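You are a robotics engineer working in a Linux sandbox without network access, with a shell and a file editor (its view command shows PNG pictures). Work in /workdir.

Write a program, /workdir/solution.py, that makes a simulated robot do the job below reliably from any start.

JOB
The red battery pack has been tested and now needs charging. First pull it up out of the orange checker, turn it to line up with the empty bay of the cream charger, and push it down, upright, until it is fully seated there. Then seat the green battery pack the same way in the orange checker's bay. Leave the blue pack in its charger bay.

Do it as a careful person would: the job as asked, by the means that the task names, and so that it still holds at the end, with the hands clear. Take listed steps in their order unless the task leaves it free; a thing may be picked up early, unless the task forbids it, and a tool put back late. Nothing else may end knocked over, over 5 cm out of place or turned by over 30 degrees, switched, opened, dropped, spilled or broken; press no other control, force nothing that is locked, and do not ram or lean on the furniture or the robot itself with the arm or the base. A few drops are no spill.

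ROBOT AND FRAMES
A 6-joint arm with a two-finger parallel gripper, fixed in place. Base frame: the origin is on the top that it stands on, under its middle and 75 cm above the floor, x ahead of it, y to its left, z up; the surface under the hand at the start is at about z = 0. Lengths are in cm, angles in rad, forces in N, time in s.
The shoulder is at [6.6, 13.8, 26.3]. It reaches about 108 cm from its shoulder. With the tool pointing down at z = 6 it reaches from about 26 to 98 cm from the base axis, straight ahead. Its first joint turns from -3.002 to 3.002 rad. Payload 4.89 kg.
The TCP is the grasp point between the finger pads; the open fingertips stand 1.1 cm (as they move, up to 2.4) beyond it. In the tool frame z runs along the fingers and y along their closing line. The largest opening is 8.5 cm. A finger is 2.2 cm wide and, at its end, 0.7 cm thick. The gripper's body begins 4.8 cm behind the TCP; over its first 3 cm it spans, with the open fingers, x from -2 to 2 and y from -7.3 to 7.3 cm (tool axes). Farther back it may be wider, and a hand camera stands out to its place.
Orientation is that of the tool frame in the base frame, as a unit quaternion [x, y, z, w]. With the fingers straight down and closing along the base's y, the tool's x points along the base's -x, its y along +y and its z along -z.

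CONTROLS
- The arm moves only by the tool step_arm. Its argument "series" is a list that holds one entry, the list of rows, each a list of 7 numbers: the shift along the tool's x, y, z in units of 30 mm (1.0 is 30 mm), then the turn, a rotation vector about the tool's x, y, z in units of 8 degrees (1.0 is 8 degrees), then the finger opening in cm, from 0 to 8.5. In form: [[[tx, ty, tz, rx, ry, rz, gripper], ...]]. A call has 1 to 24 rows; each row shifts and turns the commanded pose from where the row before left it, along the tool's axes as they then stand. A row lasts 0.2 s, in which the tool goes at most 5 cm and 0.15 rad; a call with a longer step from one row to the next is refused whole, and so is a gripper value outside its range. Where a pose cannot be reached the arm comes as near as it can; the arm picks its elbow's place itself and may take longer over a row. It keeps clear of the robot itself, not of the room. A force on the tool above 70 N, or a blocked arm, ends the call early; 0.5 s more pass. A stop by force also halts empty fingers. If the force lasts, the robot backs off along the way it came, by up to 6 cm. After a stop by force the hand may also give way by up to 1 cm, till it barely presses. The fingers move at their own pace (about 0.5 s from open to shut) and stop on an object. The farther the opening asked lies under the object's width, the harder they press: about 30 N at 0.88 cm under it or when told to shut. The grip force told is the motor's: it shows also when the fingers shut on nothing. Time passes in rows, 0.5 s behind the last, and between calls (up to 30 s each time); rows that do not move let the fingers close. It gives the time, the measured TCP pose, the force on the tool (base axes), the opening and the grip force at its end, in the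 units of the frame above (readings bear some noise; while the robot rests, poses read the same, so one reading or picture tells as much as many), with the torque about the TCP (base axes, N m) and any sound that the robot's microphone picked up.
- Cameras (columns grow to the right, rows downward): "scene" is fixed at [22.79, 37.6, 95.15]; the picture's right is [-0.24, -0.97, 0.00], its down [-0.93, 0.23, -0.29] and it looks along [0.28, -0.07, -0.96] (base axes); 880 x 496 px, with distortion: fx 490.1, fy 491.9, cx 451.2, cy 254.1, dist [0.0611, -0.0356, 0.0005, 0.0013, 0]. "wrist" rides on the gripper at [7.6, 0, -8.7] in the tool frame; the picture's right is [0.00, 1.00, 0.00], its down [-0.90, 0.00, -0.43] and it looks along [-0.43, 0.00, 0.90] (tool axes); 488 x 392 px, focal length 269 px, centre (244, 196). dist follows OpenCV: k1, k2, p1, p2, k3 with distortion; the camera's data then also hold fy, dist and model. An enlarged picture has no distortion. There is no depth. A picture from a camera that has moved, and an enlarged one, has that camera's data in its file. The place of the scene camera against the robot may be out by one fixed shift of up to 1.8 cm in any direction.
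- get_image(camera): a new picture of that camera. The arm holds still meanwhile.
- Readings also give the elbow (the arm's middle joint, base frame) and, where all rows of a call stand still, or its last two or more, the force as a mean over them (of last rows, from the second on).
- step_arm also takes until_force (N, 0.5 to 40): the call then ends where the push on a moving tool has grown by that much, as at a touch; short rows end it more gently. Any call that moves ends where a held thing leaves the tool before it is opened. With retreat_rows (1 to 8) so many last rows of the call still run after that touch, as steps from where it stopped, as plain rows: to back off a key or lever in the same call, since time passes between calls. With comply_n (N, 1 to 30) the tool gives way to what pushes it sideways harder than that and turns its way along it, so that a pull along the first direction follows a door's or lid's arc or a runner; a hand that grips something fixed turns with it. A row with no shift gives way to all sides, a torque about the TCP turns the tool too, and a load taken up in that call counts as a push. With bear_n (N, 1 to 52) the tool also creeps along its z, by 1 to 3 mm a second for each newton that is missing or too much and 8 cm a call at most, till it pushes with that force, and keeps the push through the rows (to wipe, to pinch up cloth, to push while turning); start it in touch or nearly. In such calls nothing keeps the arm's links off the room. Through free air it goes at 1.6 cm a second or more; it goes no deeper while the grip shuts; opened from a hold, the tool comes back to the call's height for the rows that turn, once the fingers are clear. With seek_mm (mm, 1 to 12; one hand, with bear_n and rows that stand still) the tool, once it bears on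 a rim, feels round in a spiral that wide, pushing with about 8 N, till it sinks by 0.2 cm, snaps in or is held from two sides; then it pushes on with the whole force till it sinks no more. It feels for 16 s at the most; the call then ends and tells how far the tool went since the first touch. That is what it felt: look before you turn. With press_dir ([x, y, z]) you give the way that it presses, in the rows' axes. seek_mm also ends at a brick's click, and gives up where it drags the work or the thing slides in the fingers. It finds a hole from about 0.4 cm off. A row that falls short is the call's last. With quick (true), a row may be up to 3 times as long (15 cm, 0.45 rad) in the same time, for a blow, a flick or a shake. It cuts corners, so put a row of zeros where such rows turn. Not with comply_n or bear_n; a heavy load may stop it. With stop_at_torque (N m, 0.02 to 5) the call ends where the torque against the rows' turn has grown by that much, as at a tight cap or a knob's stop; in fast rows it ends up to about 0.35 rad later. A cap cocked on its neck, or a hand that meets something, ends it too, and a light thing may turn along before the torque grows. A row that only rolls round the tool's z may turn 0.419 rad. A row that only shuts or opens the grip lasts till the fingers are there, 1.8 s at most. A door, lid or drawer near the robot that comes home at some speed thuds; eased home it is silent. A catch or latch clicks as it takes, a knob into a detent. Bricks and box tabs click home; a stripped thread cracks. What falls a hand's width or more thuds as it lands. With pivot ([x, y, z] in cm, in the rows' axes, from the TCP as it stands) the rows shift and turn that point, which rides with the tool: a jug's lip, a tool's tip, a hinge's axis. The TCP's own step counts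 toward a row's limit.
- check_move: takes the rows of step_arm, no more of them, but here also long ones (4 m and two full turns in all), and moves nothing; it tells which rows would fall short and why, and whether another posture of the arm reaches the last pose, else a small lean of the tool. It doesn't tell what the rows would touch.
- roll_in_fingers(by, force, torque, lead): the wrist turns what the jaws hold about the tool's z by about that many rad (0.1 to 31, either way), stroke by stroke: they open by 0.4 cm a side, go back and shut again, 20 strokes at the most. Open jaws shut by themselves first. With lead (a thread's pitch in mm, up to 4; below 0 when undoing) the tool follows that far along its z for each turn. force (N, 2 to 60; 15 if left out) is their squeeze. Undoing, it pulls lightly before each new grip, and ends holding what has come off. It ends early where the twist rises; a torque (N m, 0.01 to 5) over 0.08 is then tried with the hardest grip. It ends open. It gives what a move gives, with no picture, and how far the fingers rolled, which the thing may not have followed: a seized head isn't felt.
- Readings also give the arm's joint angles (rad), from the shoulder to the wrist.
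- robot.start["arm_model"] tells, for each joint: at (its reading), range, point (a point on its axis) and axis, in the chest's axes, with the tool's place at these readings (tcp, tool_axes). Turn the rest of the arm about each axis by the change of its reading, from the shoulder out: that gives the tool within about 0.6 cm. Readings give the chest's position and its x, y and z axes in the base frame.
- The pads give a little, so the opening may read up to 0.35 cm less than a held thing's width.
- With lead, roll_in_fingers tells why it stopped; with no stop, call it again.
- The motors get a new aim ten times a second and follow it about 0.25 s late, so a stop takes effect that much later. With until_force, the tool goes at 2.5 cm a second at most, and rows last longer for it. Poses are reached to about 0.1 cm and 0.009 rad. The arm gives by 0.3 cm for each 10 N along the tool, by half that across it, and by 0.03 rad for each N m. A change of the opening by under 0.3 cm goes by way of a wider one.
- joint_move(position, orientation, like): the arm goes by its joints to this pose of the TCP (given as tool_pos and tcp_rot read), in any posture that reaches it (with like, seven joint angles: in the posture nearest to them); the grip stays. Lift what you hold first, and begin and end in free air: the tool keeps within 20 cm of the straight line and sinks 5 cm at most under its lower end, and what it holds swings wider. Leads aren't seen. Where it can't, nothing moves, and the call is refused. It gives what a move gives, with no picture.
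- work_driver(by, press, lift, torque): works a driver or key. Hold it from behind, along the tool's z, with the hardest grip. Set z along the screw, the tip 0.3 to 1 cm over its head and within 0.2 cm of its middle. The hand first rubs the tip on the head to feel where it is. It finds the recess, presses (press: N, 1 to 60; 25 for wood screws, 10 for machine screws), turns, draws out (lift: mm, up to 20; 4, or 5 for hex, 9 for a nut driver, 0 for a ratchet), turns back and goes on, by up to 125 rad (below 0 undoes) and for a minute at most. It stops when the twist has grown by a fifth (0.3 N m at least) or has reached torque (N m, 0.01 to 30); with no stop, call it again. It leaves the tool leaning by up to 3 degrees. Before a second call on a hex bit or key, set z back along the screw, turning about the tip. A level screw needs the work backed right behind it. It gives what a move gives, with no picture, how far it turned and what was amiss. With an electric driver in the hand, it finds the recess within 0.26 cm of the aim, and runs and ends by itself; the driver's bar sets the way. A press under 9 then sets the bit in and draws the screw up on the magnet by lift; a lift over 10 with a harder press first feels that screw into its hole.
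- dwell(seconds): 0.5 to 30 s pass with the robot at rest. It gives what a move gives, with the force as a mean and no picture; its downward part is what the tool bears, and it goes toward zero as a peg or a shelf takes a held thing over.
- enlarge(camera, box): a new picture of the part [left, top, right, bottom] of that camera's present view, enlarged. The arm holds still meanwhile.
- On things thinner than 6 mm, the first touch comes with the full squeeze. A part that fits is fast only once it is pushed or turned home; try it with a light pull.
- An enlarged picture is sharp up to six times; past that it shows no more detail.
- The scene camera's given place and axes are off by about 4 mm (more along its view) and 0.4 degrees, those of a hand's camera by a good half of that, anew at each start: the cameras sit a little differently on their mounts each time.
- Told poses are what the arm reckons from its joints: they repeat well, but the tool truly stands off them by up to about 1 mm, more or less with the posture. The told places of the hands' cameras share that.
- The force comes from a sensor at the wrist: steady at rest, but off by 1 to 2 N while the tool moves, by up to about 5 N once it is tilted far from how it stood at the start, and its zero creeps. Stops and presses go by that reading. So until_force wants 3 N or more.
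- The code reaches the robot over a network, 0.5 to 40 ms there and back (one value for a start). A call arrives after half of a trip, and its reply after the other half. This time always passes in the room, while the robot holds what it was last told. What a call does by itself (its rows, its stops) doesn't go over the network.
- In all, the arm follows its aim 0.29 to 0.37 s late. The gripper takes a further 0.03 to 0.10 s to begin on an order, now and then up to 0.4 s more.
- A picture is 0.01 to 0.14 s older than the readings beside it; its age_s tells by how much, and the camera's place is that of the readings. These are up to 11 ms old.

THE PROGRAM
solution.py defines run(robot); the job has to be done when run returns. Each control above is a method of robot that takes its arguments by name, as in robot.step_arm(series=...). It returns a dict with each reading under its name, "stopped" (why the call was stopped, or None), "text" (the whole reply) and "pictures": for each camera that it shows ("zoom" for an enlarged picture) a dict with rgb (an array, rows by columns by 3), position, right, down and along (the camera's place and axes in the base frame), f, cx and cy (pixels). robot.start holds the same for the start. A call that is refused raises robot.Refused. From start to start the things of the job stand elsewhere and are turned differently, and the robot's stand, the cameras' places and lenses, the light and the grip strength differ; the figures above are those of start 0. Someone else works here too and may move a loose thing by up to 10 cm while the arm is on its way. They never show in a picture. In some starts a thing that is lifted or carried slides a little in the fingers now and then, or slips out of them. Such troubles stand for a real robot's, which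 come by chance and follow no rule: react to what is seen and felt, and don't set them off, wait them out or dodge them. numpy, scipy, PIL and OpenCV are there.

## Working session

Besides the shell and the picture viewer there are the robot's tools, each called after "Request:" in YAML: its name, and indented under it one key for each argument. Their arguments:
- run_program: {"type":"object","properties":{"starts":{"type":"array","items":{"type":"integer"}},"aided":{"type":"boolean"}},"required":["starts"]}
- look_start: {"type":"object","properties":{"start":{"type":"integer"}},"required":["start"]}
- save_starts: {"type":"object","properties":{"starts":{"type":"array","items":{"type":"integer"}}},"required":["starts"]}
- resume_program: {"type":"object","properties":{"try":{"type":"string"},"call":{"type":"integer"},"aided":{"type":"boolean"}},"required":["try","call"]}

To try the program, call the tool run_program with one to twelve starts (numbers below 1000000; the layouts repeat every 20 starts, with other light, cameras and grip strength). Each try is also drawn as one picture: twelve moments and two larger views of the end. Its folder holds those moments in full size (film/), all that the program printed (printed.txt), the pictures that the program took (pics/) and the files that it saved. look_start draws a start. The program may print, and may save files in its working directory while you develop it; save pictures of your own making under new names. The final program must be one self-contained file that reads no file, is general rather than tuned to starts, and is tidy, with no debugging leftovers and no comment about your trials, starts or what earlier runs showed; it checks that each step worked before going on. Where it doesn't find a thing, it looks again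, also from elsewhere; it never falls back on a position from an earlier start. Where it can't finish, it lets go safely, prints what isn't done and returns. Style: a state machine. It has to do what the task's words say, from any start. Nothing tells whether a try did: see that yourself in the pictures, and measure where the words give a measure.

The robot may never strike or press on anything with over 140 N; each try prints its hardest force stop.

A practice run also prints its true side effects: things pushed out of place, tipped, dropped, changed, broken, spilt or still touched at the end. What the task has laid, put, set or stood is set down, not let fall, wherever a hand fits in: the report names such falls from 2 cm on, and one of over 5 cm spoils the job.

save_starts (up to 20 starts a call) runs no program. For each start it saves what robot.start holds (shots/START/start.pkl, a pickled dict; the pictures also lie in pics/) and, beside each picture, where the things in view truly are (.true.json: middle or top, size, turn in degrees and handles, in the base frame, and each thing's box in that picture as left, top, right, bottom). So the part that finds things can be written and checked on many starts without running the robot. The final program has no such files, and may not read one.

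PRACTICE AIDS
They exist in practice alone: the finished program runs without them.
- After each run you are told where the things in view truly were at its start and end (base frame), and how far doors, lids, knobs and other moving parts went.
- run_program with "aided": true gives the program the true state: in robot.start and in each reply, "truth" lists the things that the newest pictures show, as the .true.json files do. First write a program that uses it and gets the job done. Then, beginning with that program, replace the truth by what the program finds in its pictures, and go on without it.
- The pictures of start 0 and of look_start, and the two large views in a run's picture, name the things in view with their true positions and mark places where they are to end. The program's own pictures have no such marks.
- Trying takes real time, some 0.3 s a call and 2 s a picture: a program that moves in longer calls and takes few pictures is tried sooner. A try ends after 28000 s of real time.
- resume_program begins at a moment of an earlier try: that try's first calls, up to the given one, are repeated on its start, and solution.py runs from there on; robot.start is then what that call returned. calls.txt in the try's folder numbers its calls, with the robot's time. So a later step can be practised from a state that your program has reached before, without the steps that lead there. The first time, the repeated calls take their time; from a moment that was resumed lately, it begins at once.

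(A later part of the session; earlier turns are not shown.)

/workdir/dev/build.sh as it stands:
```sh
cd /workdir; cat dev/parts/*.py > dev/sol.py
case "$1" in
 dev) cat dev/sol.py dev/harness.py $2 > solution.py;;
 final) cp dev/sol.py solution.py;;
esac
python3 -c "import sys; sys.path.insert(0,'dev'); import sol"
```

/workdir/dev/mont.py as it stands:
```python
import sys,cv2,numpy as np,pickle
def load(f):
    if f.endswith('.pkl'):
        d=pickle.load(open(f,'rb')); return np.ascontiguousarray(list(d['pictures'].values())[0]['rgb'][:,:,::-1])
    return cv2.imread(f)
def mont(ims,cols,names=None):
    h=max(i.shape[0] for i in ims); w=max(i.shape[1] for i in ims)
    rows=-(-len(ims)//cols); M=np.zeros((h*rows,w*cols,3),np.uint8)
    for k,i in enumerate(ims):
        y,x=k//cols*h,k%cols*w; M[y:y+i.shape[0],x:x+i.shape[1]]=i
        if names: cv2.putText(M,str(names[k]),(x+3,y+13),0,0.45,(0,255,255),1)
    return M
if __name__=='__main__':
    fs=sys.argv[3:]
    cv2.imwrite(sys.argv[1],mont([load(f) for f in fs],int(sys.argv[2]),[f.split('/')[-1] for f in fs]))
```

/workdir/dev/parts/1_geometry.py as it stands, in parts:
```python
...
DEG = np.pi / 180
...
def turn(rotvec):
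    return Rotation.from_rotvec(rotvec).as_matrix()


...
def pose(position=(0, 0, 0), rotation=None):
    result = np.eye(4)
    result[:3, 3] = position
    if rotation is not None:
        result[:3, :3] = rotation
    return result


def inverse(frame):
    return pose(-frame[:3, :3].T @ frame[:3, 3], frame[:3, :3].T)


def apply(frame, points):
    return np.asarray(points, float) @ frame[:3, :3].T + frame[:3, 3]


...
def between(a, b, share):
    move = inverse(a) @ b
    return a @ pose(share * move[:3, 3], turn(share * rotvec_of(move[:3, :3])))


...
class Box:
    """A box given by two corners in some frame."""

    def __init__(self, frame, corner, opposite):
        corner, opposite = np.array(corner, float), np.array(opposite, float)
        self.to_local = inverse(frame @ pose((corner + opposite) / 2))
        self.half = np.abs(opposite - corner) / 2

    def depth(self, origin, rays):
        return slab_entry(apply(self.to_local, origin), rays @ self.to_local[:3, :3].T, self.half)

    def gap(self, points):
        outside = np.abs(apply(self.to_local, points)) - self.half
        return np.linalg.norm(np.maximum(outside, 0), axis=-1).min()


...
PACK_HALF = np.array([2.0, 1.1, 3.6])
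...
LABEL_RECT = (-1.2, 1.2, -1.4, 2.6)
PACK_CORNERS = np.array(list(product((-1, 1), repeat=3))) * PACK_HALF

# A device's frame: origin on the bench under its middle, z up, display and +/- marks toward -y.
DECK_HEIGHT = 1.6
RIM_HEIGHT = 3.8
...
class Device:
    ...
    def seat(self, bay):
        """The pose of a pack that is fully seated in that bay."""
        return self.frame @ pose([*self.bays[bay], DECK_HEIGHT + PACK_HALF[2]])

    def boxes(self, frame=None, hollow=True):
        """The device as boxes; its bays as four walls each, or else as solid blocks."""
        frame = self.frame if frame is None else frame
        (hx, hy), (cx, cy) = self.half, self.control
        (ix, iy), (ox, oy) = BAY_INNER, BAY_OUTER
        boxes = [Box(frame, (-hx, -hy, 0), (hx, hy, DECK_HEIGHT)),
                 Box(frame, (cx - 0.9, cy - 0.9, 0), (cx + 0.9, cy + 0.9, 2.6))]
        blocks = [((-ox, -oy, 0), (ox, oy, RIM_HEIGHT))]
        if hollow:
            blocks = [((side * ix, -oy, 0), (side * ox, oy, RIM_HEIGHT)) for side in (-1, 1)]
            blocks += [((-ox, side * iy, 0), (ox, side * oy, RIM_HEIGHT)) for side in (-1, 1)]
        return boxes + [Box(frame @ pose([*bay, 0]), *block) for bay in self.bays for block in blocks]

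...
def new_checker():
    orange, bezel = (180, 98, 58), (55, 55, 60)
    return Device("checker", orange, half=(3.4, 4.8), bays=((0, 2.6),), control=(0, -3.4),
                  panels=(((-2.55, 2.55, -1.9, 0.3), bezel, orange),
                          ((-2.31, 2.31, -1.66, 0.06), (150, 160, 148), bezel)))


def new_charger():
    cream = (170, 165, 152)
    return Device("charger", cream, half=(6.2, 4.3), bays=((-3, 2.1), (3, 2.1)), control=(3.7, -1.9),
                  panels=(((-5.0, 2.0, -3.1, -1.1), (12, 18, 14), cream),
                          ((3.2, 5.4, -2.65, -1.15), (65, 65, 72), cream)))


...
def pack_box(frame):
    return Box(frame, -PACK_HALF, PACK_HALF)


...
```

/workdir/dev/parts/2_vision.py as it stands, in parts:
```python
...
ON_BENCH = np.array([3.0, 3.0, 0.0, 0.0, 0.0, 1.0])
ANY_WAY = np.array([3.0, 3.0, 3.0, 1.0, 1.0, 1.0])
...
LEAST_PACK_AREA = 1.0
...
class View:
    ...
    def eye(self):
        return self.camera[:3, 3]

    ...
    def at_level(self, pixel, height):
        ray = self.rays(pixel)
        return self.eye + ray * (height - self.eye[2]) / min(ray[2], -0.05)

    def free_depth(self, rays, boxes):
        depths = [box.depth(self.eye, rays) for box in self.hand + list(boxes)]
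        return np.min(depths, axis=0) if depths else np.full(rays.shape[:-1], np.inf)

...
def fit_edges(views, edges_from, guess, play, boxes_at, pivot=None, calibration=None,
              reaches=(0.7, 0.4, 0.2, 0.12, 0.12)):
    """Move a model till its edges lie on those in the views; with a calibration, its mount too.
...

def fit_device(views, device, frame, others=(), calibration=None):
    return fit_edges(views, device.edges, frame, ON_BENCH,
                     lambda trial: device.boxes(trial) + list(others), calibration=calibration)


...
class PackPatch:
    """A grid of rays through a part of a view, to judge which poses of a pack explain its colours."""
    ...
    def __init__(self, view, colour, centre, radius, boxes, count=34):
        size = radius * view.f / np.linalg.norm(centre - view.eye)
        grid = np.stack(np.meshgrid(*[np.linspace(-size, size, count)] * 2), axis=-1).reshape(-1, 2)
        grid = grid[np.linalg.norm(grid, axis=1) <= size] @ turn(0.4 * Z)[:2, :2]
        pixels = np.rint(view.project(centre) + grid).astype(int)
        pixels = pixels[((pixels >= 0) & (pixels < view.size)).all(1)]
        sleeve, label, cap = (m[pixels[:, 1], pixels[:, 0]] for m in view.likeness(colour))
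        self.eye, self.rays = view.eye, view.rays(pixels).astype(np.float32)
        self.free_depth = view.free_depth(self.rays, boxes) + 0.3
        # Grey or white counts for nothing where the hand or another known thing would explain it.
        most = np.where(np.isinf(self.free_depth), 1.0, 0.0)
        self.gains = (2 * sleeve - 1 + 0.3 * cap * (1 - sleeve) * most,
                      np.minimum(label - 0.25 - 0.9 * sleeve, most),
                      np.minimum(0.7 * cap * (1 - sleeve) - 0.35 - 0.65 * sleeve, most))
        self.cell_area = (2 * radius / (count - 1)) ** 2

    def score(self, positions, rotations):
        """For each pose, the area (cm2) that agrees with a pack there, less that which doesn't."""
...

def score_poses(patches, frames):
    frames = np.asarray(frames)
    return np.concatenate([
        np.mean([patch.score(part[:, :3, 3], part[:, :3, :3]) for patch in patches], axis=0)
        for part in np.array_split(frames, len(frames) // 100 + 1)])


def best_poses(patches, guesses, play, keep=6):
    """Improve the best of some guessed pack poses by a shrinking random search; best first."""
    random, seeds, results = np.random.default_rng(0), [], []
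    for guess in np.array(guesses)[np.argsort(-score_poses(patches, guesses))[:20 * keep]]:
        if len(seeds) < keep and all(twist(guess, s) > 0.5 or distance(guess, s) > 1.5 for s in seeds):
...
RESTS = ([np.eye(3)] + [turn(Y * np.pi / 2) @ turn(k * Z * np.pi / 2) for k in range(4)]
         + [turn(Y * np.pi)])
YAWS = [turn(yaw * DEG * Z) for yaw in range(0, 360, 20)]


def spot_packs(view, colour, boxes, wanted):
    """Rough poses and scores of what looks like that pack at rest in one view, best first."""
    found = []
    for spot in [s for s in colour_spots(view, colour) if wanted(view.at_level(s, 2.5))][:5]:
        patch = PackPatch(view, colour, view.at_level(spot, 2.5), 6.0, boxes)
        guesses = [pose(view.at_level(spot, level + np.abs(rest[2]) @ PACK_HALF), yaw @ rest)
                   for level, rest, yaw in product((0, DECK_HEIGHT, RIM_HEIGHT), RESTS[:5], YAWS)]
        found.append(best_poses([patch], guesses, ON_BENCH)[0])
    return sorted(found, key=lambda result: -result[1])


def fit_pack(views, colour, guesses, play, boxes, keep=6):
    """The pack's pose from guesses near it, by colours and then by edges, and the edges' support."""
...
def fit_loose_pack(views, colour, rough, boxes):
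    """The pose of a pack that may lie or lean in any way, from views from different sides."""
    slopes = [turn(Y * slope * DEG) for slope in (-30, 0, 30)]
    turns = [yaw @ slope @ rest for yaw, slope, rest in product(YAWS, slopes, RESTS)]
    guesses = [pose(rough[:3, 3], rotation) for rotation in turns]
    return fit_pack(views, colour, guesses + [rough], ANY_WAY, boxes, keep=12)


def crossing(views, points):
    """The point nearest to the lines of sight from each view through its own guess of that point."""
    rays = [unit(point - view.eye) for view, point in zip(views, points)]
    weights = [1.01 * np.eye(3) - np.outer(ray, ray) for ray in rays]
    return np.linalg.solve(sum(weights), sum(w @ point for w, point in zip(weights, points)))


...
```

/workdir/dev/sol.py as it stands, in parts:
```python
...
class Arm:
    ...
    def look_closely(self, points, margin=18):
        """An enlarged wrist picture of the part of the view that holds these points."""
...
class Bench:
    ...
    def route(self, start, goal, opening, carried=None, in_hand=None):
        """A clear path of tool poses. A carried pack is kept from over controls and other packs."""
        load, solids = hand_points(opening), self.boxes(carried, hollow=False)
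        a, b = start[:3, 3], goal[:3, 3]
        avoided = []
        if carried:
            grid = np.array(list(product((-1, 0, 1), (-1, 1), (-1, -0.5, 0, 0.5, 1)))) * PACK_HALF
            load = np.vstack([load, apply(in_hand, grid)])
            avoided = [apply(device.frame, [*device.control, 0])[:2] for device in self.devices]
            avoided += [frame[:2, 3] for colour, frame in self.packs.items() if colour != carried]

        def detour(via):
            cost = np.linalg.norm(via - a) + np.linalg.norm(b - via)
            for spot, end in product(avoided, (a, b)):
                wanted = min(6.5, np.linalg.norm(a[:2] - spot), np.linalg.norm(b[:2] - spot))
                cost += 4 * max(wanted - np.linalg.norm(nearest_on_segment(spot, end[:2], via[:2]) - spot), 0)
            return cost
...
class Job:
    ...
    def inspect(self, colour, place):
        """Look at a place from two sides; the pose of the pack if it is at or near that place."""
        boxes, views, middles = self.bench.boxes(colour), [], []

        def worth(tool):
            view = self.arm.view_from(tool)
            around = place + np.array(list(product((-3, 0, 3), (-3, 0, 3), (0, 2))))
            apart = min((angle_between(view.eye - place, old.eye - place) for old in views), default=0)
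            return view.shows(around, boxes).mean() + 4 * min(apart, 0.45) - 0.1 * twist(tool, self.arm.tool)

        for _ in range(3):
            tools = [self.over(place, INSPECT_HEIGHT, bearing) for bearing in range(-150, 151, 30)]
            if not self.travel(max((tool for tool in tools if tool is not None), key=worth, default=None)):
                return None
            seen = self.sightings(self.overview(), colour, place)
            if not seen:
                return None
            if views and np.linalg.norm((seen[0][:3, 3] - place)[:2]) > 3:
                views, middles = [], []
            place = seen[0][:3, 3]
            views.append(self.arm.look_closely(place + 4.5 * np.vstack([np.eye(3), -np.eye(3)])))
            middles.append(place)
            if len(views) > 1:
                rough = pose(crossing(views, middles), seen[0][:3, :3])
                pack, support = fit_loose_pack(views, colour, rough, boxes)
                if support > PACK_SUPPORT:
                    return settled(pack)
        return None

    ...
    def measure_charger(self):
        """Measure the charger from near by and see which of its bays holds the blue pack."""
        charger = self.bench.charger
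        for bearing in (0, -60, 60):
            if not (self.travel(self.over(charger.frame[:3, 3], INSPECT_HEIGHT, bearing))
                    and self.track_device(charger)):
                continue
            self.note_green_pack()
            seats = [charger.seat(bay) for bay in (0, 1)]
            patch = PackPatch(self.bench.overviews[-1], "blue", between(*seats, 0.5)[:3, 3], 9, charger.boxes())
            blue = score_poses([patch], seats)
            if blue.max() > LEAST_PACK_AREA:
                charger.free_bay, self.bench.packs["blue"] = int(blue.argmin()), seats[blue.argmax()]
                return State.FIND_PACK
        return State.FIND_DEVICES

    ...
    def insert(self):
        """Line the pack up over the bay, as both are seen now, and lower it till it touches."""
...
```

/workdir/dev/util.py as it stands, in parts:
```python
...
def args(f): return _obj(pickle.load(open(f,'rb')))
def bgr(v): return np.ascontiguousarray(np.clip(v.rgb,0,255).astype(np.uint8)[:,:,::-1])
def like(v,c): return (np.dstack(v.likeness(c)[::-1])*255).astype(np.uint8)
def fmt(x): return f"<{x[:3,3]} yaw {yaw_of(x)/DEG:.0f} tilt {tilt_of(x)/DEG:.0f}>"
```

```bash
cd /workdir; python3 - <<'EOF'
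import re
def sub(f,a,b,n=1):
    s=open(f).read(); assert s.count(a)>=1,(f,a); 
    assert n!=1 or s.count(a)==1,(f,a,s.count(a))
    open(f,'w').write(s.replace(a,b))
G,V,A,P,J=[f'dev/parts/{n}.py' for n in ('1_geometry','2_vision','3_arm','4_plan','5_job')]
sub(G,'''    """A box given by two corners in some frame."""

    def __init__(self, frame, corner, opposite):
        corner, opposite = np.array(corner, float), np.array(opposite, float)
        self.to_local = inverse(frame @ pose((corner + opposite) / 2))
        self.half = np.abs(opposite - corner) / 2
''','''    """A box given by two corners in some frame; a drab one is grey or white."""

    def __init__(self, frame, corner, opposite, drab=True):
        corner, opposite = np.array(corner, float), np.array(opposite, float)
        self.to_local = inverse(frame @ pose((corner + opposite) / 2))
        self.half, self.drab = np.abs(opposite - corner) / 2, drab

    def holds(self, points):
        return (np.abs(apply(self.to_local, points)) < self.half).all(-1)
''')
sub(G,'''PACK_CORNERS = np.array(list(product((-1, 1), repeat=3))) * PACK_HALF
''','''PACK_CORNERS = np.array(list(product((-1, 1), repeat=3))) * PACK_HALF
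PACK_POINTS = np.array(list(product((-1, 0, 1), (-1, 1), (-1, -0.5, 0, 0.5, 1)))) * PACK_HALF
''')
sub(G,'''        boxes = [Box(frame, (-hx, -hy, 0), (hx, hy, DECK_HEIGHT)),
                 Box(frame, (cx - 0.9, cy - 0.9, 0), (cx + 0.9, cy + 0.9, 2.6))]''','''        drab = np.ptp(self.rgb) < 50
        boxes = [Box(frame, (-hx, -hy, 0), (hx, hy, DECK_HEIGHT), drab),
                 Box(frame, (cx - 0.9, cy - 0.9, 0), (cx + 0.9, cy + 0.9, 2.6))]''')
sub(G,'''        return boxes + [Box(frame @ pose([*bay, 0]), *block) for bay in self.bays for block in blocks]''',
'''        return boxes + [Box(frame @ pose([*bay, 0]), *block, drab)
                        for bay, block in product(self.bays, blocks)]''')
sub(V,'''def fit_device(views, device, frame, others=(), calibration=None):
    return fit_edges(views, device.edges, frame, ON_BENCH,
                     lambda trial: device.boxes(trial) + list(others), calibration=calibration)
''','''def fit_device(views, device, guess, others=(), calibration=None):
    """A device's pose and its support, from a guess that may be a good centimetre off."""
    def boxes_at(frame):
        return device.boxes(frame) + list(others)

    best = (guess, 0.0)
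    for offset in (0 * X, X, -X, Y, -Y):
        if best[1] < 0.95:
            fit = fit_edges(views, device.edges, guess @ pose(0.8 * offset), ON_BENCH, boxes_at)
            best = max(best, fit, key=lambda result: result[1])
    if calibration:
        return fit_edges(views, device.edges, best[0], ON_BENCH, boxes_at, calibration=calibration)
    return best
''')
sub(V,'''        most = np.where(np.isinf(self.free_depth), 1.0, 0.0)
''','''        most = np.isinf(view.free_depth(self.rays, [box for box in boxes if box.drab])) * 1.0
''')
sub(V,'''        self.cell_area = (2 * radius / (count - 1)) ** 2
''','''        self.cell_area = (2 * radius / (count - 1)) ** 2
        self.solids = [box for box in boxes if box.gap(centre) < radius]
''')
sub(V,'''def score_poses(patches, frames):
    frames = np.asarray(frames)
    return np.concatenate([
        np.mean([patch.score(part[:, :3, 3], part[:, :3, :3]) for patch in patches], axis=0)
        for part in np.array_split(frames, len(frames) // 100 + 1)])
''','''def score_poses(patches, frames):
    """The patches' mean score for each pose, lowered where the pack would be sunk in something."""
    frames = np.asarray(frames)
    scores = np.concatenate([
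        np.mean([patch.score(part[:, :3, 3], part[:, :3, :3]) for patch in patches], axis=0)
        for part in np.array_split(frames, len(frames) // 100 + 1)])
    core = PACK_POINTS * (1 - 0.5 / PACK_HALF)
    points = core @ frames[:, :3, :3].transpose(0, 2, 1) + frames[:, None, :3, 3]
    sunk = np.any([points[..., 2] < 0] + [box.holds(points) for box in patches[0].solids], axis=0)
    return scores - 0.7 * sunk.sum(1)
''')
sub(V,'''        guesses = [pose(view.at_level(spot, level + np.abs(rest[2]) @ PACK_HALF), yaw @ rest)
                   for level, rest, yaw in product((0, DECK_HEIGHT, RIM_HEIGHT), RESTS[:5], YAWS)]
''','''        guesses = []
        for level, rest, yaw, seen in product((0, DECK_HEIGHT, RIM_HEIGHT), RESTS[:5], YAWS, SLEEVE_MIDDLES):
            offset = yaw @ rest @ seen
            height = level + np.abs(rest[2]) @ PACK_HALF + offset[2]
            guesses.append(pose(view.at_level(spot, height) - offset, yaw @ rest))
''')
sub(V,'''YAWS = [turn(yaw * DEG * Z) for yaw in range(0, 360, 20)]
''','''YAWS = [turn(yaw * DEG * Z) for yaw in range(0, 360, 20)]
SLEEVE_MIDDLES = np.array([[0, 0, 0], [2, 0, 0.6], [-2, 0, 0.6], [0, 1.1, 0.6], [0, -1.1, 0.6]])
''')
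sub(P,'''            grid = np.array(list(product((-1, 0, 1), (-1, 1), (-1, -0.5, 0, 0.5, 1)))) * PACK_HALF
            load = np.vstack([load, apply(in_hand, grid)])
''','''            load = np.vstack([load, apply(in_hand, PACK_POINTS)])
''')
open('dev/edit.py','w').write('''def sub(f,a,b,n=1):
    s=open(f).read(); assert s.count(a)>=1,(f,a)
    assert n!=1 or s.count(a)==1,(f,a,s.count(a))
    open(f,'w').write(s.replace(a,b))
G,V,A,P,J=[f'/workdir/dev/parts/{n}.py' for n in ('1_geometry','2_vision','3_arm','4_plan','5_job')]
''')
EOF
sh dev/build.sh; cat > /tmp/a.py <<'EOF'
import sys; sys.path.insert(0,'/workdir/dev')
from util import *
for run,ck,cg in (('006_start10',(8.08,71.6),(26.15,85)),('006_start9',(8.09,81.7),(26.17,95.24))):
  c=new_checker(); c.frame=pose([*ck,0]); ch=new_charger(); ch.frame=pose([*cg,0],turn(-90*DEG*Z))
  for f in sorted(glob.glob(f'/workdir/runs/{run}/*_spot_packs.pkl')):
    v,col,boxes,_=args(f)
    for b in v.hand: b.drab=True
    boxes=c.boxes()+ch.boxes()+[pack_box(ch.seat(0))]+([pack_box(c.seat(0))] if col!='red' else [])
    t=time.time(); r=spot_packs(v,col,boxes,lambda p:np.linalg.norm(p[:2]-ck)<45)
    print(f[-18:-15],col,[fmt(p)+f' {s:.1f}' for p,s in r[:2]],f'{time.time()-t:.1f}')
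EOF
python3 /tmp/a.py
```

```text
005 green ['<[ 0.98 43.55  1.1 ] yaw -0 tilt 90> 1.8', '<[24.34 86.92  5.8 ] yaw 10 tilt 90> -0.5'] 1.5
014 green ['<[23.53 87.75  5.2 ] yaw -76 tilt 0> -4.4'] 0.5
017 green ['<[24.09 85.61  5.2 ] yaw 91 tilt 0> -2.6'] 0.5
020 green ['<[24.97 88.49  5.2 ] yaw -49 tilt 0> -5.3'] 0.5
028 green ['<[ 0.88 43.65  1.1 ] yaw -1 tilt 90> 3.1', '<[24.77 86.29  5.2 ] yaw -144 tilt 0> 0.3'] 0.9
037 green ['<[24.31 85.4   3.6 ] yaw -82 tilt 90> -1.9'] 0.5
040 green ['<[24.16 85.81  5.2 ] yaw 90 tilt 0> -1.4'] 0.5
043 green [] 0.0
051 green ['<[ 0.93 43.58  1.1 ] yaw -2 tilt 90> 3.6', '<[ 0.89 43.68  1.1 ] yaw -3 tilt 90> 3.0'] 1.3
060 green [] 0.0
063 green [] 0.0
066 green [] 0.0
068 red ['<[ 8.14 74.29  5.2 ] yaw -7 tilt 0> 8.2'] 0.4
070 red ['<[ 8.06 74.27  5.2 ] yaw 0 tilt 0> 8.7'] 0.4
072 red ['<[ 8.11 74.22  5.2 ] yaw -1 tilt 0> 8.5'] 0.5
075 red ['<[ 8.11 74.18  5.2 ] yaw -178 tilt 0> 4.8'] 0.5
078 red ['<[ 8.   74.27  5.2 ] yaw 174 tilt 0> 5.1'] 0.5
080 red ['<[ 8.04 74.2   5.2 ] yaw -1 tilt 0> 11.0', '<[ 7.88 77.3   2.  ] yaw 1 tilt 90> 0.1'] 0.8
083 red ['<[ 8.16 74.21  5.2 ] yaw 179 tilt 0> 4.2'] 0.6
085 red ['<[ 8.   74.08  5.2 ] yaw 2 tilt 0> 13.7', '<[ 6.85 78.99  1.1 ] yaw -87 tilt 90> 0.0'] 0.8
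087 red ['<[ 8.05 74.15  5.2 ] yaw -2 tilt 0> 11.5'] 0.6
089 red ['<[ 8.21 74.27  5.2 ] yaw -2 tilt 0> 6.1'] 0.5
090 red ['<[ 8.68 73.89  5.2 ] yaw -180 tilt 0> 2.4'] 0.6
092 red ['<[ 8.13 74.26  5.2 ] yaw -2 tilt 0> 9.3'] 0.5
094 red ['<[ 8.16 74.21  5.2 ] yaw -3 tilt 0> 8.9', '<[ 8.05 74.18  5.2 ] yaw -2 tilt 0> 8.3'] 1.0
097 red ['<[ 8.11 74.13  5.2 ] yaw -179 tilt 0> 2.8'] 0.6
100 red ['<[ 7.98 74.07  5.2 ] yaw 6 tilt 0> 5.1'] 0.5
102 red ['<[ 8.05 74.2   5.2 ] yaw -177 tilt 0> 7.7'] 0.6
104 red [] 0.0
107 red ['<[ 8.18 74.15  5.2 ] yaw 1 tilt 0> 5.0'] 0.6
109 red [] 0.0
111 red ['<[ 8.03 74.18  5.2 ] yaw -1 tilt 0> 10.3'] 0.6
113 red ['<[ 8.12 74.27  5.2 ] yaw 5 tilt 0> 5.8'] 0.6
114 red ['<[ 7.83 74.35  7.4 ] yaw -163 tilt 0> 0.2'] 0.6
005 green ['<[10.66 55.6   3.6 ] yaw 70 tilt 0> 30.1'] 0.6
014 green [] 0.0
016 red ['<[ 8.15 84.31  5.2 ] yaw -2 tilt 0> 9.3', '<[ 8.09 84.33  5.2 ] yaw -2 tilt 0> 9.2'] 1.1
019 red ['<[ 8.06 84.3   5.2 ] yaw 3 tilt 0> 8.0'] 0.6
021 red ['<[ 8.19 84.37  5.2 ] yaw -1 tilt 0> 8.0'] 0.6
023 red ['<[ 8.05 84.32  5.2 ] yaw -1 tilt 0> 7.8', '<[ 8.15 84.42  5.2 ] yaw -8 tilt 0> 7.0'] 1.1
026 red ['<[ 8.12 84.26  5.2 ] yaw 3 tilt 0> 7.6'] 0.5
029 red ['<[ 8.01 84.21  5.2 ] yaw -1 tilt 0> 4.8'] 0.6
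031 red ['<[ 8.19 84.32  5.2 ] yaw -7 tilt 0> 8.8', '<[ 8.1 87.3  2. ] yaw 155 tilt 90> 0.1'] 0.8
034 red ['<[ 8.08 84.22  5.2 ] yaw 176 tilt 0> 5.1'] 0.6
036 red ['<[ 8.12 84.23  5.2 ] yaw -1 tilt 0> 11.9', '<[ 6.05 88.82  1.1 ] yaw -96 tilt 90> 0.0'] 0.8
038 red ['<[ 8.01 84.39  5.2 ] yaw -2 tilt 0> 14.3'] 0.5
040 red ['<[ 8.11 84.26  5.2 ] yaw -6 tilt 0> 6.3'] 0.6
041 red [] 0.0
043 red ['<[ 8.21 84.47  5.2 ] yaw -1 tilt 0> 9.0'] 0.6
045 red ['<[ 8.09 84.35  5.2 ] yaw -1 tilt 0> 8.4', '<[ 8.13 84.34  5.2 ] yaw -1 tilt 0> 8.3'] 1.1
048 red ['<[ 8.11 84.29  5.2 ] yaw 175 tilt 0> 8.0'] 0.5
051 red ['<[ 8.06 84.27  5.2 ] yaw 2 tilt 0> 4.9'] 0.6
053 red ['<[ 8.06 84.27  5.2 ] yaw 179 tilt 0> 7.9'] 0.6
055 red [] 0.0
058 red ['<[ 8.19 84.25  5.2 ] yaw 7 tilt 0> 4.9'] 0.6
060 red [] 0.0
062 red ['<[ 8.09 84.35  5.2 ] yaw 1 tilt 0> 11.7'] 0.5
064 red ['<[ 8.15 84.26  5.2 ] yaw -3 tilt 0> 6.0'] 0.6
065 red [] 0.0
```

```bash
cd /workdir; python3 - <<'EOF'
import sys; sys.path.insert(0,'dev')
from edit import *
sub(J,'''            patch = PackPatch(self.bench.overviews[-1], "blue", between(*seats, 0.5)[:3, 3], 9, charger.boxes())
            blue = score_poses([patch], seats)
            if blue.max() > LEAST_PACK_AREA:
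''','''            patch = PackPatch(self.bench.overviews[-1], "blue", between(*seats, 0.5)[:3, 3], 9,
                              charger.boxes(), count=100)
            blue = score_poses([patch], seats)
            if np.ptp(blue) > 4 * LEAST_PACK_AREA:
''')
sub(J,'''                views, middles = [], []
            place = seen[0][:3, 3]
            views.append(self.arm.look_closely(place + 4.5 * np.vstack([np.eye(3), -np.eye(3)])))
            middles.append(place)
            if len(views) > 1:
                rough = pose(crossing(views, middles), seen[0][:3, :3])
                pack, support = fit_loose_pack(views, colour, rough, boxes)
''','''                views, rough = [], []
            place = seen[0][:3, 3]
            views.append(self.arm.look_closely(place + 4.5 * np.vstack([np.eye(3), -np.eye(3)])))
            rough.append(seen[0])
            if len(views) > 1:
                pack, support = fit_loose_pack(views, colour, rough, boxes)
''')
sub(J,"boxes, views, middles = self","boxes, views, rough = self")
sub(V,'''    """The pose of a pack that may lie or lean in any way, from views from different sides."""
    slopes = [turn(Y * slope * DEG) for slope in (-30, 0, 30)]
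    turns = [yaw @ slope @ rest for yaw, slope, rest in product(YAWS, slopes, RESTS)]
    guesses = [pose(rough[:3, 3], rotation) for rotation in turns]
    return fit_pack(views, colour, guesses + [rough], ANY_WAY, boxes, keep=12)
''','''    """The pose of a pack that may lie or lean in any way, from its rough pose in each view."""
    middle = crossing(views, [frame[:3, 3] for frame in rough])
    slopes = [turn(Y * slope * DEG) for slope in (-30, 0, 30)]
    guesses = [pose(middle, yaw @ slope @ rest) for yaw, slope, rest in product(YAWS, slopes, RESTS)]
    return fit_pack(views, colour, guesses + rough, ANY_WAY, boxes, keep=12)
''')
EOF
sh dev/build.sh dev
```

```text
(no output)
```

Request:
run_program:
  starts: [9,10]
  aided: true

```text
start 9: the program ran to its end; ended at 118 s after 74 calls; force stops 0; side effects: none; picture: runs/007_start9/film.png
truly, at the start (base frame, cm): battery pack middle [8.0, 84.2, 5.2], turned 0.0 degrees; second charger bay top [28.2, 92.0, 1.6], turned -90.0 degrees; battery pack middle [10.6, 55.8, 3.6], turned 67.0 degrees; checker bay top [8.0, 84.2, 1.6], turned 0.0 degrees; bench scale tare button middle [17.4, 63.0, 1.9], slid to -0.0 (shut 0.0, open 0.2); checker button middle [8.0, 78.2, 1.8], slid to -0.0 (shut 0.0, open 0.2); pack checker middle [8.0, 81.6, 1.9], turned 0.0 degrees
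truly, at the end (base frame, cm): battery pack middle [28.4, 92.2, 5.2], turned -90.0 degrees; second charger bay top [28.2, 92.0, 1.6], turned -90.0 degrees; battery pack middle [8.0, 84.2, 5.2], turned 0.0 degrees; checker bay top [8.0, 84.2, 1.6], turned 0.0 degrees; checker button middle [8.0, 78.2, 1.8], slid to -0.0 (shut 0.0, open 0.2); pack checker middle [8.0, 81.6, 1.9], turned 0.0 degrees; charger switch middle [24.2, 91.3, 2.2], slid to 0.0 (shut 0.0, open 1.0); battery pack middle [28.2, 98.0, 5.2], turned -90.0 degrees; bench scale middle [26.0, 68.5, 0.9], turned -90.0 degrees; pack charger middle [26.1, 95.0, 1.9], turned -90.0 degrees; pack charger plug middle [31.0, 110.8, 12.0], turned 0.0 degrees; pack charger cord middle [29.7, 107.2, 2.6]; board brush middle [43.0, 74.0, 1.7], turned -90.0 degrees
truly, parts that move: bench scale tare button slides from 0 (shut) to 2 (open) mm: -0 at the start, -0 to -0 on the way, -0 at the end; checker button slides from 0 (shut) to 2 (open) mm: -0 at the start, -0 to -0 on the way, -0 at the end; charger switch slides from 0 (shut) to 10 (open) mm: 0 at the start, 0 to 0 on the way, 0 at the end; heat dial turns from 0 (shut) to 180 (open) degrees: 0 at the start, 0 to 0 on the way, 0 at the end; soldering station switch slides from 0 (shut) to 10 (open) mm: 0 at the start, 0 to 0 on the way, 0 at the end
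Done: the red pack is seated in the charger and the green pack in the checker.
find plan gras lift carr inse pres chec find plan gras lift carr inse pres chec fina

start 10: the program ran to its end; ended at 225 s after 135 calls; force stops 0; side effects: none; picture: runs/007_start10/film.png
truly, at the start (base frame, cm): battery pack middle [8.0, 74.2, 5.2], turned 0.0 degrees; second charger bay top [28.2, 82.0, 1.6], turned -90.0 degrees; battery pack middle [0.6, 45.0, 3.6], turned 175.0 degrees; checker bay top [8.0, 74.2, 1.6], turned 0.0 degrees; checker button middle [8.0, 68.2, 1.8], slid to -0.0 (shut 0.0, open 0.2); bench scale tare button middle [17.4, 53.0, 1.9], slid to -0.0 (shut 0.0, open 0.2); pack checker middle [8.0, 71.6, 1.9], turned 0.0 degrees; bench scale middle [26.0, 58.5, 0.9], turned -90.0 degrees; charger switch middle [24.2, 81.3, 2.2], slid to 0.0 (shut 0.0, open 1.0); iron cord middle [26.7, 39.0, 0.7]
truly, at the end (base frame, cm): battery pack middle [28.3, 82.2, 5.2], turned -90.0 degrees; second charger bay top [28.2, 82.0, 1.6], turned -90.0 degrees; battery pack middle [8.1, 74.3, 5.2], turned 0.0 degrees; checker bay top [8.0, 74.2, 1.6], turned 0.0 degrees; wire offcut middle [21.4, 22.4, 0.1], turned -33.0 degrees; iron cord middle [26.7, 39.0, 0.7]; green motor driver board middle [25.0, 14.5, 2.5], turned -90.0 degrees; soldering iron middle [37.1, 28.0, 4.2], turned -90.0 degrees; board holder middle [25.0, 14.5, 1.4], turned -90.0 degrees; wire offcut middle [32.4, 21.1, 0.1], turned -19.0 degrees; sprung jaw of the board holder middle [25.0, 10.7, 1.9], slid to 0.38 (shut 0.0, open 1.4); iron stand middle [36.0, 28.0, 2.9], turned -90.0 degrees; bench scale tare button middle [17.4, 53.0, 1.9], slid to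 -0.0 (shut 0.0, open 0.2); heat dial middle [41.1, 38.8, 2.7], turned to 0.0 degrees (shut 0.0, open 180.0); brass wool middle [41.5, 19.5, 2.0], slid to -0.0 (shut 0.0, open 1.0); flux brush middle [34.2, 47.5, 0.4], turned -8.0 degrees
truly, parts that move: checker button slides from 0 (shut) to 2 (open) mm: -0 at the start, -0 to -0 on the way, -0 at the end; bench scale tare button slides from 0 (shut) to 2 (open) mm: -0 at the start, -0 to -0 on the way, -0 at the end; charger switch slides from 0 (shut) to 10 (open) mm: 0 at the start, 0 to 0 on the way, 0 at the end; top drawer unit drawer slides from 0 (shut) to 455 (open) mm: 0 at the start, 0 to 0 on the way, 0 at the end; soldering station switch slides from 0 (shut) to 10 (open) mm: 0 at the start, 0 to 0 on the way, 0 at the end; heat dial turns from 0 (shut) to 180 (open) degrees: 0 at the start, 0 to 0 on the way, 0 at the end; sprung jaw of the board holder slides from 0 (shut) to 14 (open) mm: 3.8 at the start, 3.8 to 3.8 on the way, 3.8 at the end; brass wool slides from 0 (shut) to 10 (open) mm: -0 at the start, -0 to -0 on the way, -0 at the end
Not done (the green pack was not found): the green pack is not seated in the checker.
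find plan gras lift carr inse pres chec find plan gras lift carr inse pres chec find plan gras reco find
```

```bash
cd /workdir; sed -n '16,200p' runs/007_start9/log.txt | cut -c1-170
```

```text
    spot_packs #14 () 0.0s
FIND_PACK
     step 15 7 t 25.5 [8.02, 84.35, 14.96] F [0.6, -0.2, 0.0] w 8.52 0.1  
    spot_packs #16 ((<[ 8.14 84.3   5.2 ] yaw -3 tilt 0>, 9.51)) 0.5s
     step 18 14 t 29.5 [8.2, 84.37, 14.95] F [0.0, 0.3, 0.0] w 8.52 0.0  
    spot_packs #19 ((<[ 8.1  84.25  5.2 ] yaw -178 tilt 0>, 7.35)) 0.5s
    fit_pack #20 (<[ 8.08 84.29  5.2 ] yaw -0 tilt 0>, 0.86) 2.0s
PLAN
    plan #20 plan bay=True w=2.2 open=4.8 slant=10 at=[0.21 0.   2.19] goal=<[28.29 92.24  5.2 ] yaw -90 tilt 0> 0.2s
GRASP
     step 21 24 t 37.7 [8.21, 84.26, 13.08] F [0.3, -0.2, -0.1] w 4.79 0.0  
     step 22 3 t 38.9 [8.24, 84.3, 13.06] F [-0.1, 0.1, 0.2] w 4.79 0.0  
    fit_pack #23 (<[ 8.1  84.29  5.2 ] yaw 0 tilt 0>, 0.91) 0.1s
     step 24 13 t 42.2 [8.36, 84.32, 7.38] F [0.2, 0.4, -0.1] w 4.79 0.0  
    fit_pack #25 (<[ 8.12 84.24  5.2 ] yaw 1 tilt 0>, 0.87) 0.2s
     step 26 3 t 43.8 [8.37, 84.32, 7.4] F [0.4, 0.1, 0.4] w 2.19 23.9  
LIFT
     step 27 8 t 46.0 [8.35, 84.3, 10.71] F [-0.2, 0.3, -1.3] w 2.19 23.9  
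        TRUE [([8.0, 84.3, 8.5], 0.0, 0), ([10.6, 55.8, 3.6], 67.0, 0)]
    fit_held_pack #28 (<[ 8.09 84.3   8.55] yaw 0 tilt 0>, 1.00) 0.2s
CARRY
     step 29 14 t 49.6 [28.29, 85.47, 10.84] F [-0.3, -0.2, -1.3] w 2.19 23.9  
        TRUE [([28.3, 85.8, 8.7], -90.0, 1), ([10.6, 55.8, 3.6], 67.0, 0)]
    fit_held_pack #30 (<[28.3  85.75  8.78] yaw -90 tilt 1>, 0.77) 0.2s
INSERT
     step 31 15 t 53.5 [28.3, 92.01, 10.73] F [0.0, 0.0, -1.6] w 2.19 23.9  
        TRUE [([28.3, 92.3, 8.5], -90.0, 1), ([10.6, 55.8, 3.6], 67.0, 0)]
    fit_held_pack #32 (<[28.29 92.27  8.58] yaw -90 tilt 1>, 1.00) 0.2s
    fit_device #33 (<[26.22 95.18  0.  ] yaw -90 tilt 0>, 1.00) 0.1s
     step 34 21 t 57.6 [28.36, 91.96, 7.4] F [-0.3, -0.7, 0.5] w 2.19 23.7 stopped in row 16: the force on the tool changed b 
        TRUE [([28.3, 92.3, 5.2], -90.0, 1), ([10.6, 55.8, 3.6], 67.0, 0)]
    fit_held_pack #35 (<[28.37 92.25  5.29] yaw -90 tilt 0>, 1.00) 0.2s
PRESS
     step 36 4 t 59.2 [28.37, 91.96, 7.39] F [-1.0, -3.4, 8.2] w 2.19 24.0  
     step 37 4 t 60.6 [28.39, 91.97, 7.38] F [-1.9, -7.3, 18.2] w 2.19 23.6  
     step 38 3 t 62.9 [28.39, 91.97, 7.39] F [-0.2, -0.3, 0.1] w 4.85 0.1  
     step 39 5 t 64.5 [28.31, 91.93, 11.88] F [0.0, -0.1, -0.8] w 4.85 0.0  
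CHECK_SEAT
        TRUE [([28.4, 92.2, 5.2], -90.0, 0), ([10.6, 55.8, 3.6], 67.0, 0)]
    fit_pack #40 (<[28.44 92.32  5.2 ] yaw -90 tilt 0>, 0.91) 0.2s
     step 41 3 t 66.1 [28.31, 91.93, 11.88] F [-0.1, -0.3, -0.5] w 8.52 0.0  
FIND_PACK
     step 42 13 t 69.4 [10.51, 55.58, 15.09] F [0.7, 0.3, -0.4] w 8.52 0.0  
    spot_packs #43 ((<[10.78 55.97  3.6 ] yaw 67 tilt 0>, 5.87)) 0.5s
     step 45 14 t 73.3 [10.8, 56.01, 15.0] F [0.1, -0.3, 0.1] w 8.52 0.1  
    spot_packs #46 ((<[10.73 55.92  3.6 ] yaw 65 tilt 0>, 7.99)) 0.5s
    fit_pack #47 (<[10.7  55.92  3.57] yaw 67 tilt 0>, 0.91) 2.3s
PLAN
    plan #47 plan bay=True w=2.2 open=4.8 slant=0 at=[0.  0.  2.2] goal=<[ 8.1  84.31  5.2 ] yaw -0 tilt 0> 0.2s
GRASP
     step 48 16 t 80.2 [10.67, 55.93, 12.93] F [0.6, -0.5, 0.5] w 4.85 0.0  
    fit_pack #49 (<[10.68 55.88  3.6 ] yaw 67 tilt 0>, 0.98) 0.2s
     step 50 16 t 84.2 [10.68, 55.87, 5.84] F [0.1, 0.0, 0.3] w 4.85 0.1  
    fit_pack #51 (<[10.66 55.83  3.6 ] yaw 67 tilt 0>, 0.93) 0.1s
     step 52 3 t 85.8 [10.68, 55.88, 5.87] F [0.2, 0.1, 0.9] w 2.19 23.1  
LIFT
     step 53 12 t 88.8 [10.66, 55.8, 10.83] F [0.4, 0.0, -1.4] w 2.19 23.6  
        TRUE [([28.4, 92.2, 5.2], -90.0, 0), ([10.6, 55.7, 8.6], 67.0, 0)]
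    fit_held_pack #54 (<[10.64 55.77  8.55] yaw 66 tilt 0>, 0.95) 0.2s
CARRY
     step 55 20 t 93.6 [14.59, 84.34, 10.87] F [0.9, -0.6, -0.8] w 2.19 24.3  
        TRUE [([28.4, 92.2, 5.2], -90.0, 0), ([14.5, 84.3, 8.1], 0.0, 0)]
    fit_held_pack #56 (<[14.49 84.36  8.14] yaw -0 tilt 1>, 0.98) 0.2s
INSERT
     step 57 15 t 97.5 [8.25, 84.39, 11.32] F [0.8, -0.2, -1.0] w 2.19 24.0  
        TRUE [([28.4, 92.2, 5.2], -90.0, 0), ([8.1, 84.3, 8.5], 0.0, 1)]
    fit_held_pack #58 (<[ 8.14 84.38  8.52] yaw -0 tilt 0>, 0.98) 0.2s
    fit_device #59 (<[ 8.07 81.68  0.  ] yaw -0 tilt 0>, 1.00) 0.1s
     step 60 21 t 101.5 [8.12, 84.22, 8.04] F [-0.4, 0.0, 0.7] w 2.19 23.9 stopped in row 16: the force on the tool changed b 
        TRUE [([28.4, 92.2, 5.2], -90.0, 0), ([8.0, 84.2, 5.2], 0.0, 0)]
    fit_held_pack #61 (<[ 8.   84.21  5.26] yaw -0 tilt 1>, 0.97) 0.2s
PRESS
     step 62 4 t 103.1 [8.12, 84.25, 8.03] F [-0.8, -2.7, 10.0] w 2.19 23.7  
     step 63 4 t 104.5 [8.11, 84.31, 8.03] F [-0.4, -4.7, 19.1] w 2.19 23.9  
     step 64 3 t 106.9 [8.12, 84.3, 8.04] F [0.1, 0.2, 0.3] w 4.85 0.0  
     step 65 5 t 108.6 [8.12, 84.24, 11.9] F [0.1, -0.5, -0.2] w 4.85 0.1  
CHECK_SEAT
    fit_pack #66 (<[ 8.04 84.3   5.2 ] yaw -0 tilt 0>, 0.77) 0.1s
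     step 67 3 t 110.3 [8.12, 84.24, 11.89] F [0.0, -0.3, -0.4] w 8.52 0.0  
FINAL_CHECK
     step 68 12 t 113.3 [28.25, 92.19, 15.08] F [-0.7, -0.1, -0.6] w 8.52 0.1  
    fit_device #69 (<[26.21 95.25  0.  ] yaw -90 tilt 0>, 1.00) 0.1s
    fit_pack #70 (<[28.46 92.36  5.2 ] yaw -90 tilt 0>, 0.78) 0.1s
     step 71 8 t 115.8 [8.05, 84.31, 14.88] F [0.2, -0.4, -0.3] w 8.52 0.0  
    fit_device #72 (<[ 8.11 81.73  0.  ] yaw -0 tilt 0>, 1.00) 0.0s
    fit_pack #73 (<[ 8.08 84.31  5.2 ] yaw -0 tilt 0>, 0.85) 0.1s
     step 74 5 t 117.7 [8.19, 81.75, 26.96] F [0.1, 0.1, -0.5] w 8.52 0.0  
```

```bash
cd /workdir; grep -n "^[A-Z]" runs/007_start10/log.txt | tr '\n' ' '; echo; awk '/^PRESS/{n++} n>=2' runs/007_start10/log.txt | cut -c1-170 | head -50
```

```text
1:FIND_DEVICES 5:CALIBRATE 13:MEASURE_CHARGER 17:FIND_PACK 23:PLAN 25:GRASP 32:LIFT 36:CARRY 40:INSERT 48:PRESS 53:CHECK_SEAT 57:FIND_PACK 65:PLAN 67:GRASP 73:LIFT 77:CARRY 82:INSERT 90:PRESS 95:CHECK_SEAT 99:FIND_PACK 109:PLAN 111:GRASP 115:RECOVER 118:FIND_PACK 
PRESS
     step 65 4 t 112.0 [8.11, 74.24, 8.2] F [-1.2, -2.7, 10.2] w 2.21 44.3  
     step 66 4 t 113.5 [8.1, 74.29, 8.22] F [-1.0, -4.3, 22.0] w 2.21 43.7  
     step 67 3 t 115.9 [8.11, 74.29, 8.23] F [-0.1, 0.0, -0.2] w 4.81 0.0  
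     step 68 4 t 117.4 [8.03, 74.23, 11.87] F [0.3, 0.0, 0.0] w 4.81 0.0  
CHECK_SEAT
        TRUE [([28.3, 82.2, 5.2], -90.0, 0), ([8.1, 74.3, 5.2], 0.0, 0)]
    fit_pack #69 (<[ 8.38 74.24  5.2 ] yaw -4 tilt 0>, 0.00) 0.0s
     step 70 3 t 118.9 [8.04, 74.22, 11.86] F [-0.1, 0.1, -0.4] w 8.49 0.0  
FIND_PACK
     step 71 2 t 120.1 [8.3, 74.22, 15.05] F [0.5, 0.3, -0.6] w 8.51 0.1  
    spot_packs #72 () 0.0s
     step 73 14 t 123.6 [7.91, 60.31, 26.94] F [-0.3, 0.3, -0.1] w 8.49 0.1  
    spot_packs #74 ((<[ 8.34 74.41  5.2 ] yaw -2 tilt 0>, 5.95), (<[25.02 80.17  4.9 ] yaw 165 tilt 90>, -0.57)) 1.0s
     step 75 7 t 126.8 [8.33, 74.42, 14.95] F [0.0, 0.5, 0.2] w 8.49 0.0  
    spot_packs #76 ((<[ 8.17 74.28  5.2 ] yaw -1 tilt 0>, 5.11)) 0.5s
     step 78 14 t 130.9 [8.13, 74.2, 14.97] F [0.2, 0.3, 0.0] w 8.49 0.1  
    spot_packs #79 ((<[ 8.21 74.22  5.2 ] yaw -179 tilt 0>, 4.77)) 0.5s
    fit_pack #80 (<[ 8.21 74.25  5.24] yaw -0 tilt 0>, 0.83) 2.7s
PLAN
    plan #80 plan bay=True w=2.2 open=4.8 slant=0 at=[0.  0.  2.2] goal=<[ 8.09 74.19  5.2 ] yaw -0 tilt 0> 0.3s
GRASP
     step 81 24 t 140.0 [8.11, 74.17, 13.13] F [0.0, 0.2, 0.5] w 4.81 0.1  
     step 82 2 t 141.1 [8.25, 74.27, 13.03] F [-0.3, -0.1, 0.3] w 4.81 0.0  
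    fit_pack #83 (<[ 8.19 74.28  5.2 ] yaw -5 tilt 0>, 0.00) 0.0s
RECOVER
     step 84 3 t 142.4 [8.25, 74.27, 13.03] F [0.0, -0.6, 0.5] w 4.81 0.2  
     step 85 3 t 143.9 [8.25, 74.27, 13.03] F [0.4, -0.4, 0.3] w 8.49 0.1  
FIND_PACK
     step 86 2 t 145.1 [8.2, 74.31, 14.92] F [0.1, 0.2, -0.8] w 8.49 0.2  
    spot_packs #87 () 0.0s
     step 88 14 t 148.6 [7.72, 60.19, 27.0] F [0.0, 0.3, -0.3] w 8.49 0.0  
    spot_packs #89 ((<[ 8.19 74.36  5.2 ] yaw -2 tilt 0>, 5.68)) 0.5s
     step 90 7 t 151.2 [8.27, 74.31, 14.94] F [-0.1, -0.1, 0.1] w 8.49 0.0  
    spot_packs #91 ((<[ 8.13 74.27  5.2 ] yaw 3 tilt 0>, 5.09)) 0.5s
     step 93 14 t 155.3 [8.13, 74.23, 14.91] F [0.2, -0.1, 0.0] w 8.49 0.1  
    spot_packs #94 () 0.0s
     step 95 24 t 160.9 [8.12, 74.24, 26.39] F [-0.1, 0.0, -0.1] w 8.49 0.2  
     step 96 3 t 162.2 [8.21, 74.26, 27.01] F [0.5, -0.2, -0.6] w 8.49 0.0  
    spot_packs #97 () 0.0s
     step 98 9 t 164.7 [7.41, 46.27, 27.07] F [-0.1, 0.8, 0.2] w 8.49 0.1  
    spot_packs #99 ((<[ 8.43 73.97  5.2 ] yaw -6 tilt 0>, 7.21), (<[10.3  78.73  1.1 ] yaw -90 tilt 90>, 0.00)) 0.7s
     step 100 24 t 171.0 [8.29, 72.9, 27.03] F [0.3, 0.0, -0.1] w 8.49 0.0  
     step 101 3 t 172.3 [8.26, 74.2, 27.0] F [0.4, -0.2, -0.1] w 8.49 0.0  
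    spot_packs #102 ((<[24.71 88.41  5.2 ] yaw 29 tilt 0>, -1.14)) 0.6s
     step 103 9 t 175.4 [7.32, 46.27, 26.95] F [0.1, 0.5, -0.2] w 8.49 0.1  
    spot_packs #104 ((<[24.75 13.86  1.1 ] yaw 76 tilt 90>, 22.49), (<[ 8.03 74.13  5.2 ] yaw 3 tilt 0>, 11.20), (<[ 9.4  78.53  2.  ] yaw 2 tilt 90>, 0.60)) 0.9s
     step 105 12 t 179.5 [23.4, 78.73, 27.05] F [0.4, -0.8, 0.2] w 8.49 0.1  
    spot_packs #106 ((<[ 8.18 74.29  5.2 ] yaw -1 tilt 0>, 7.54)) 0.4s
     step 107 8 t 182.2 [0.6, 77.08, 27.09] F [0.7, 0.6, 0.3] w 8.49 0.1  
```

```bash
cd /workdir; cat > dev/show.py <<'EOF'
import sys; sys.path.insert(0,'/workdir/dev')
from util import *
# usage: show.py run n1 n2 ...   -> dev/a.png
run=sys.argv[1]; ims=[];names=[]
def fit(im,h=330): k=min(h/im.shape[0],420/im.shape[1]); return cv2.resize(im,None,fx=k,fy=k,interpolation=cv2.INTER_AREA)
for n in sys.argv[2:]:
    f=sorted(glob.glob(f'/workdir/runs/{run}/{int(n):03d}_*pack*.pkl')+glob.glob(f'/workdir/runs/{run}/{int(n):03d}_*device*.pkl'))[0]; a=args(f)
    col=a[1] if isinstance(a[1],str) else 'blue'
    for v in (a[0] if isinstance(a[0],list) else [a[0]]):
        ims+=[fit(bgr(v)),fit(like(v,col))]; names+=[n,col]
cv2.imwrite('/workdir/dev/a.png',mont(ims,4,names))
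EOF
python3 dev/show.py 007_start10 69 72 83 94
```

```text
(no output)
```

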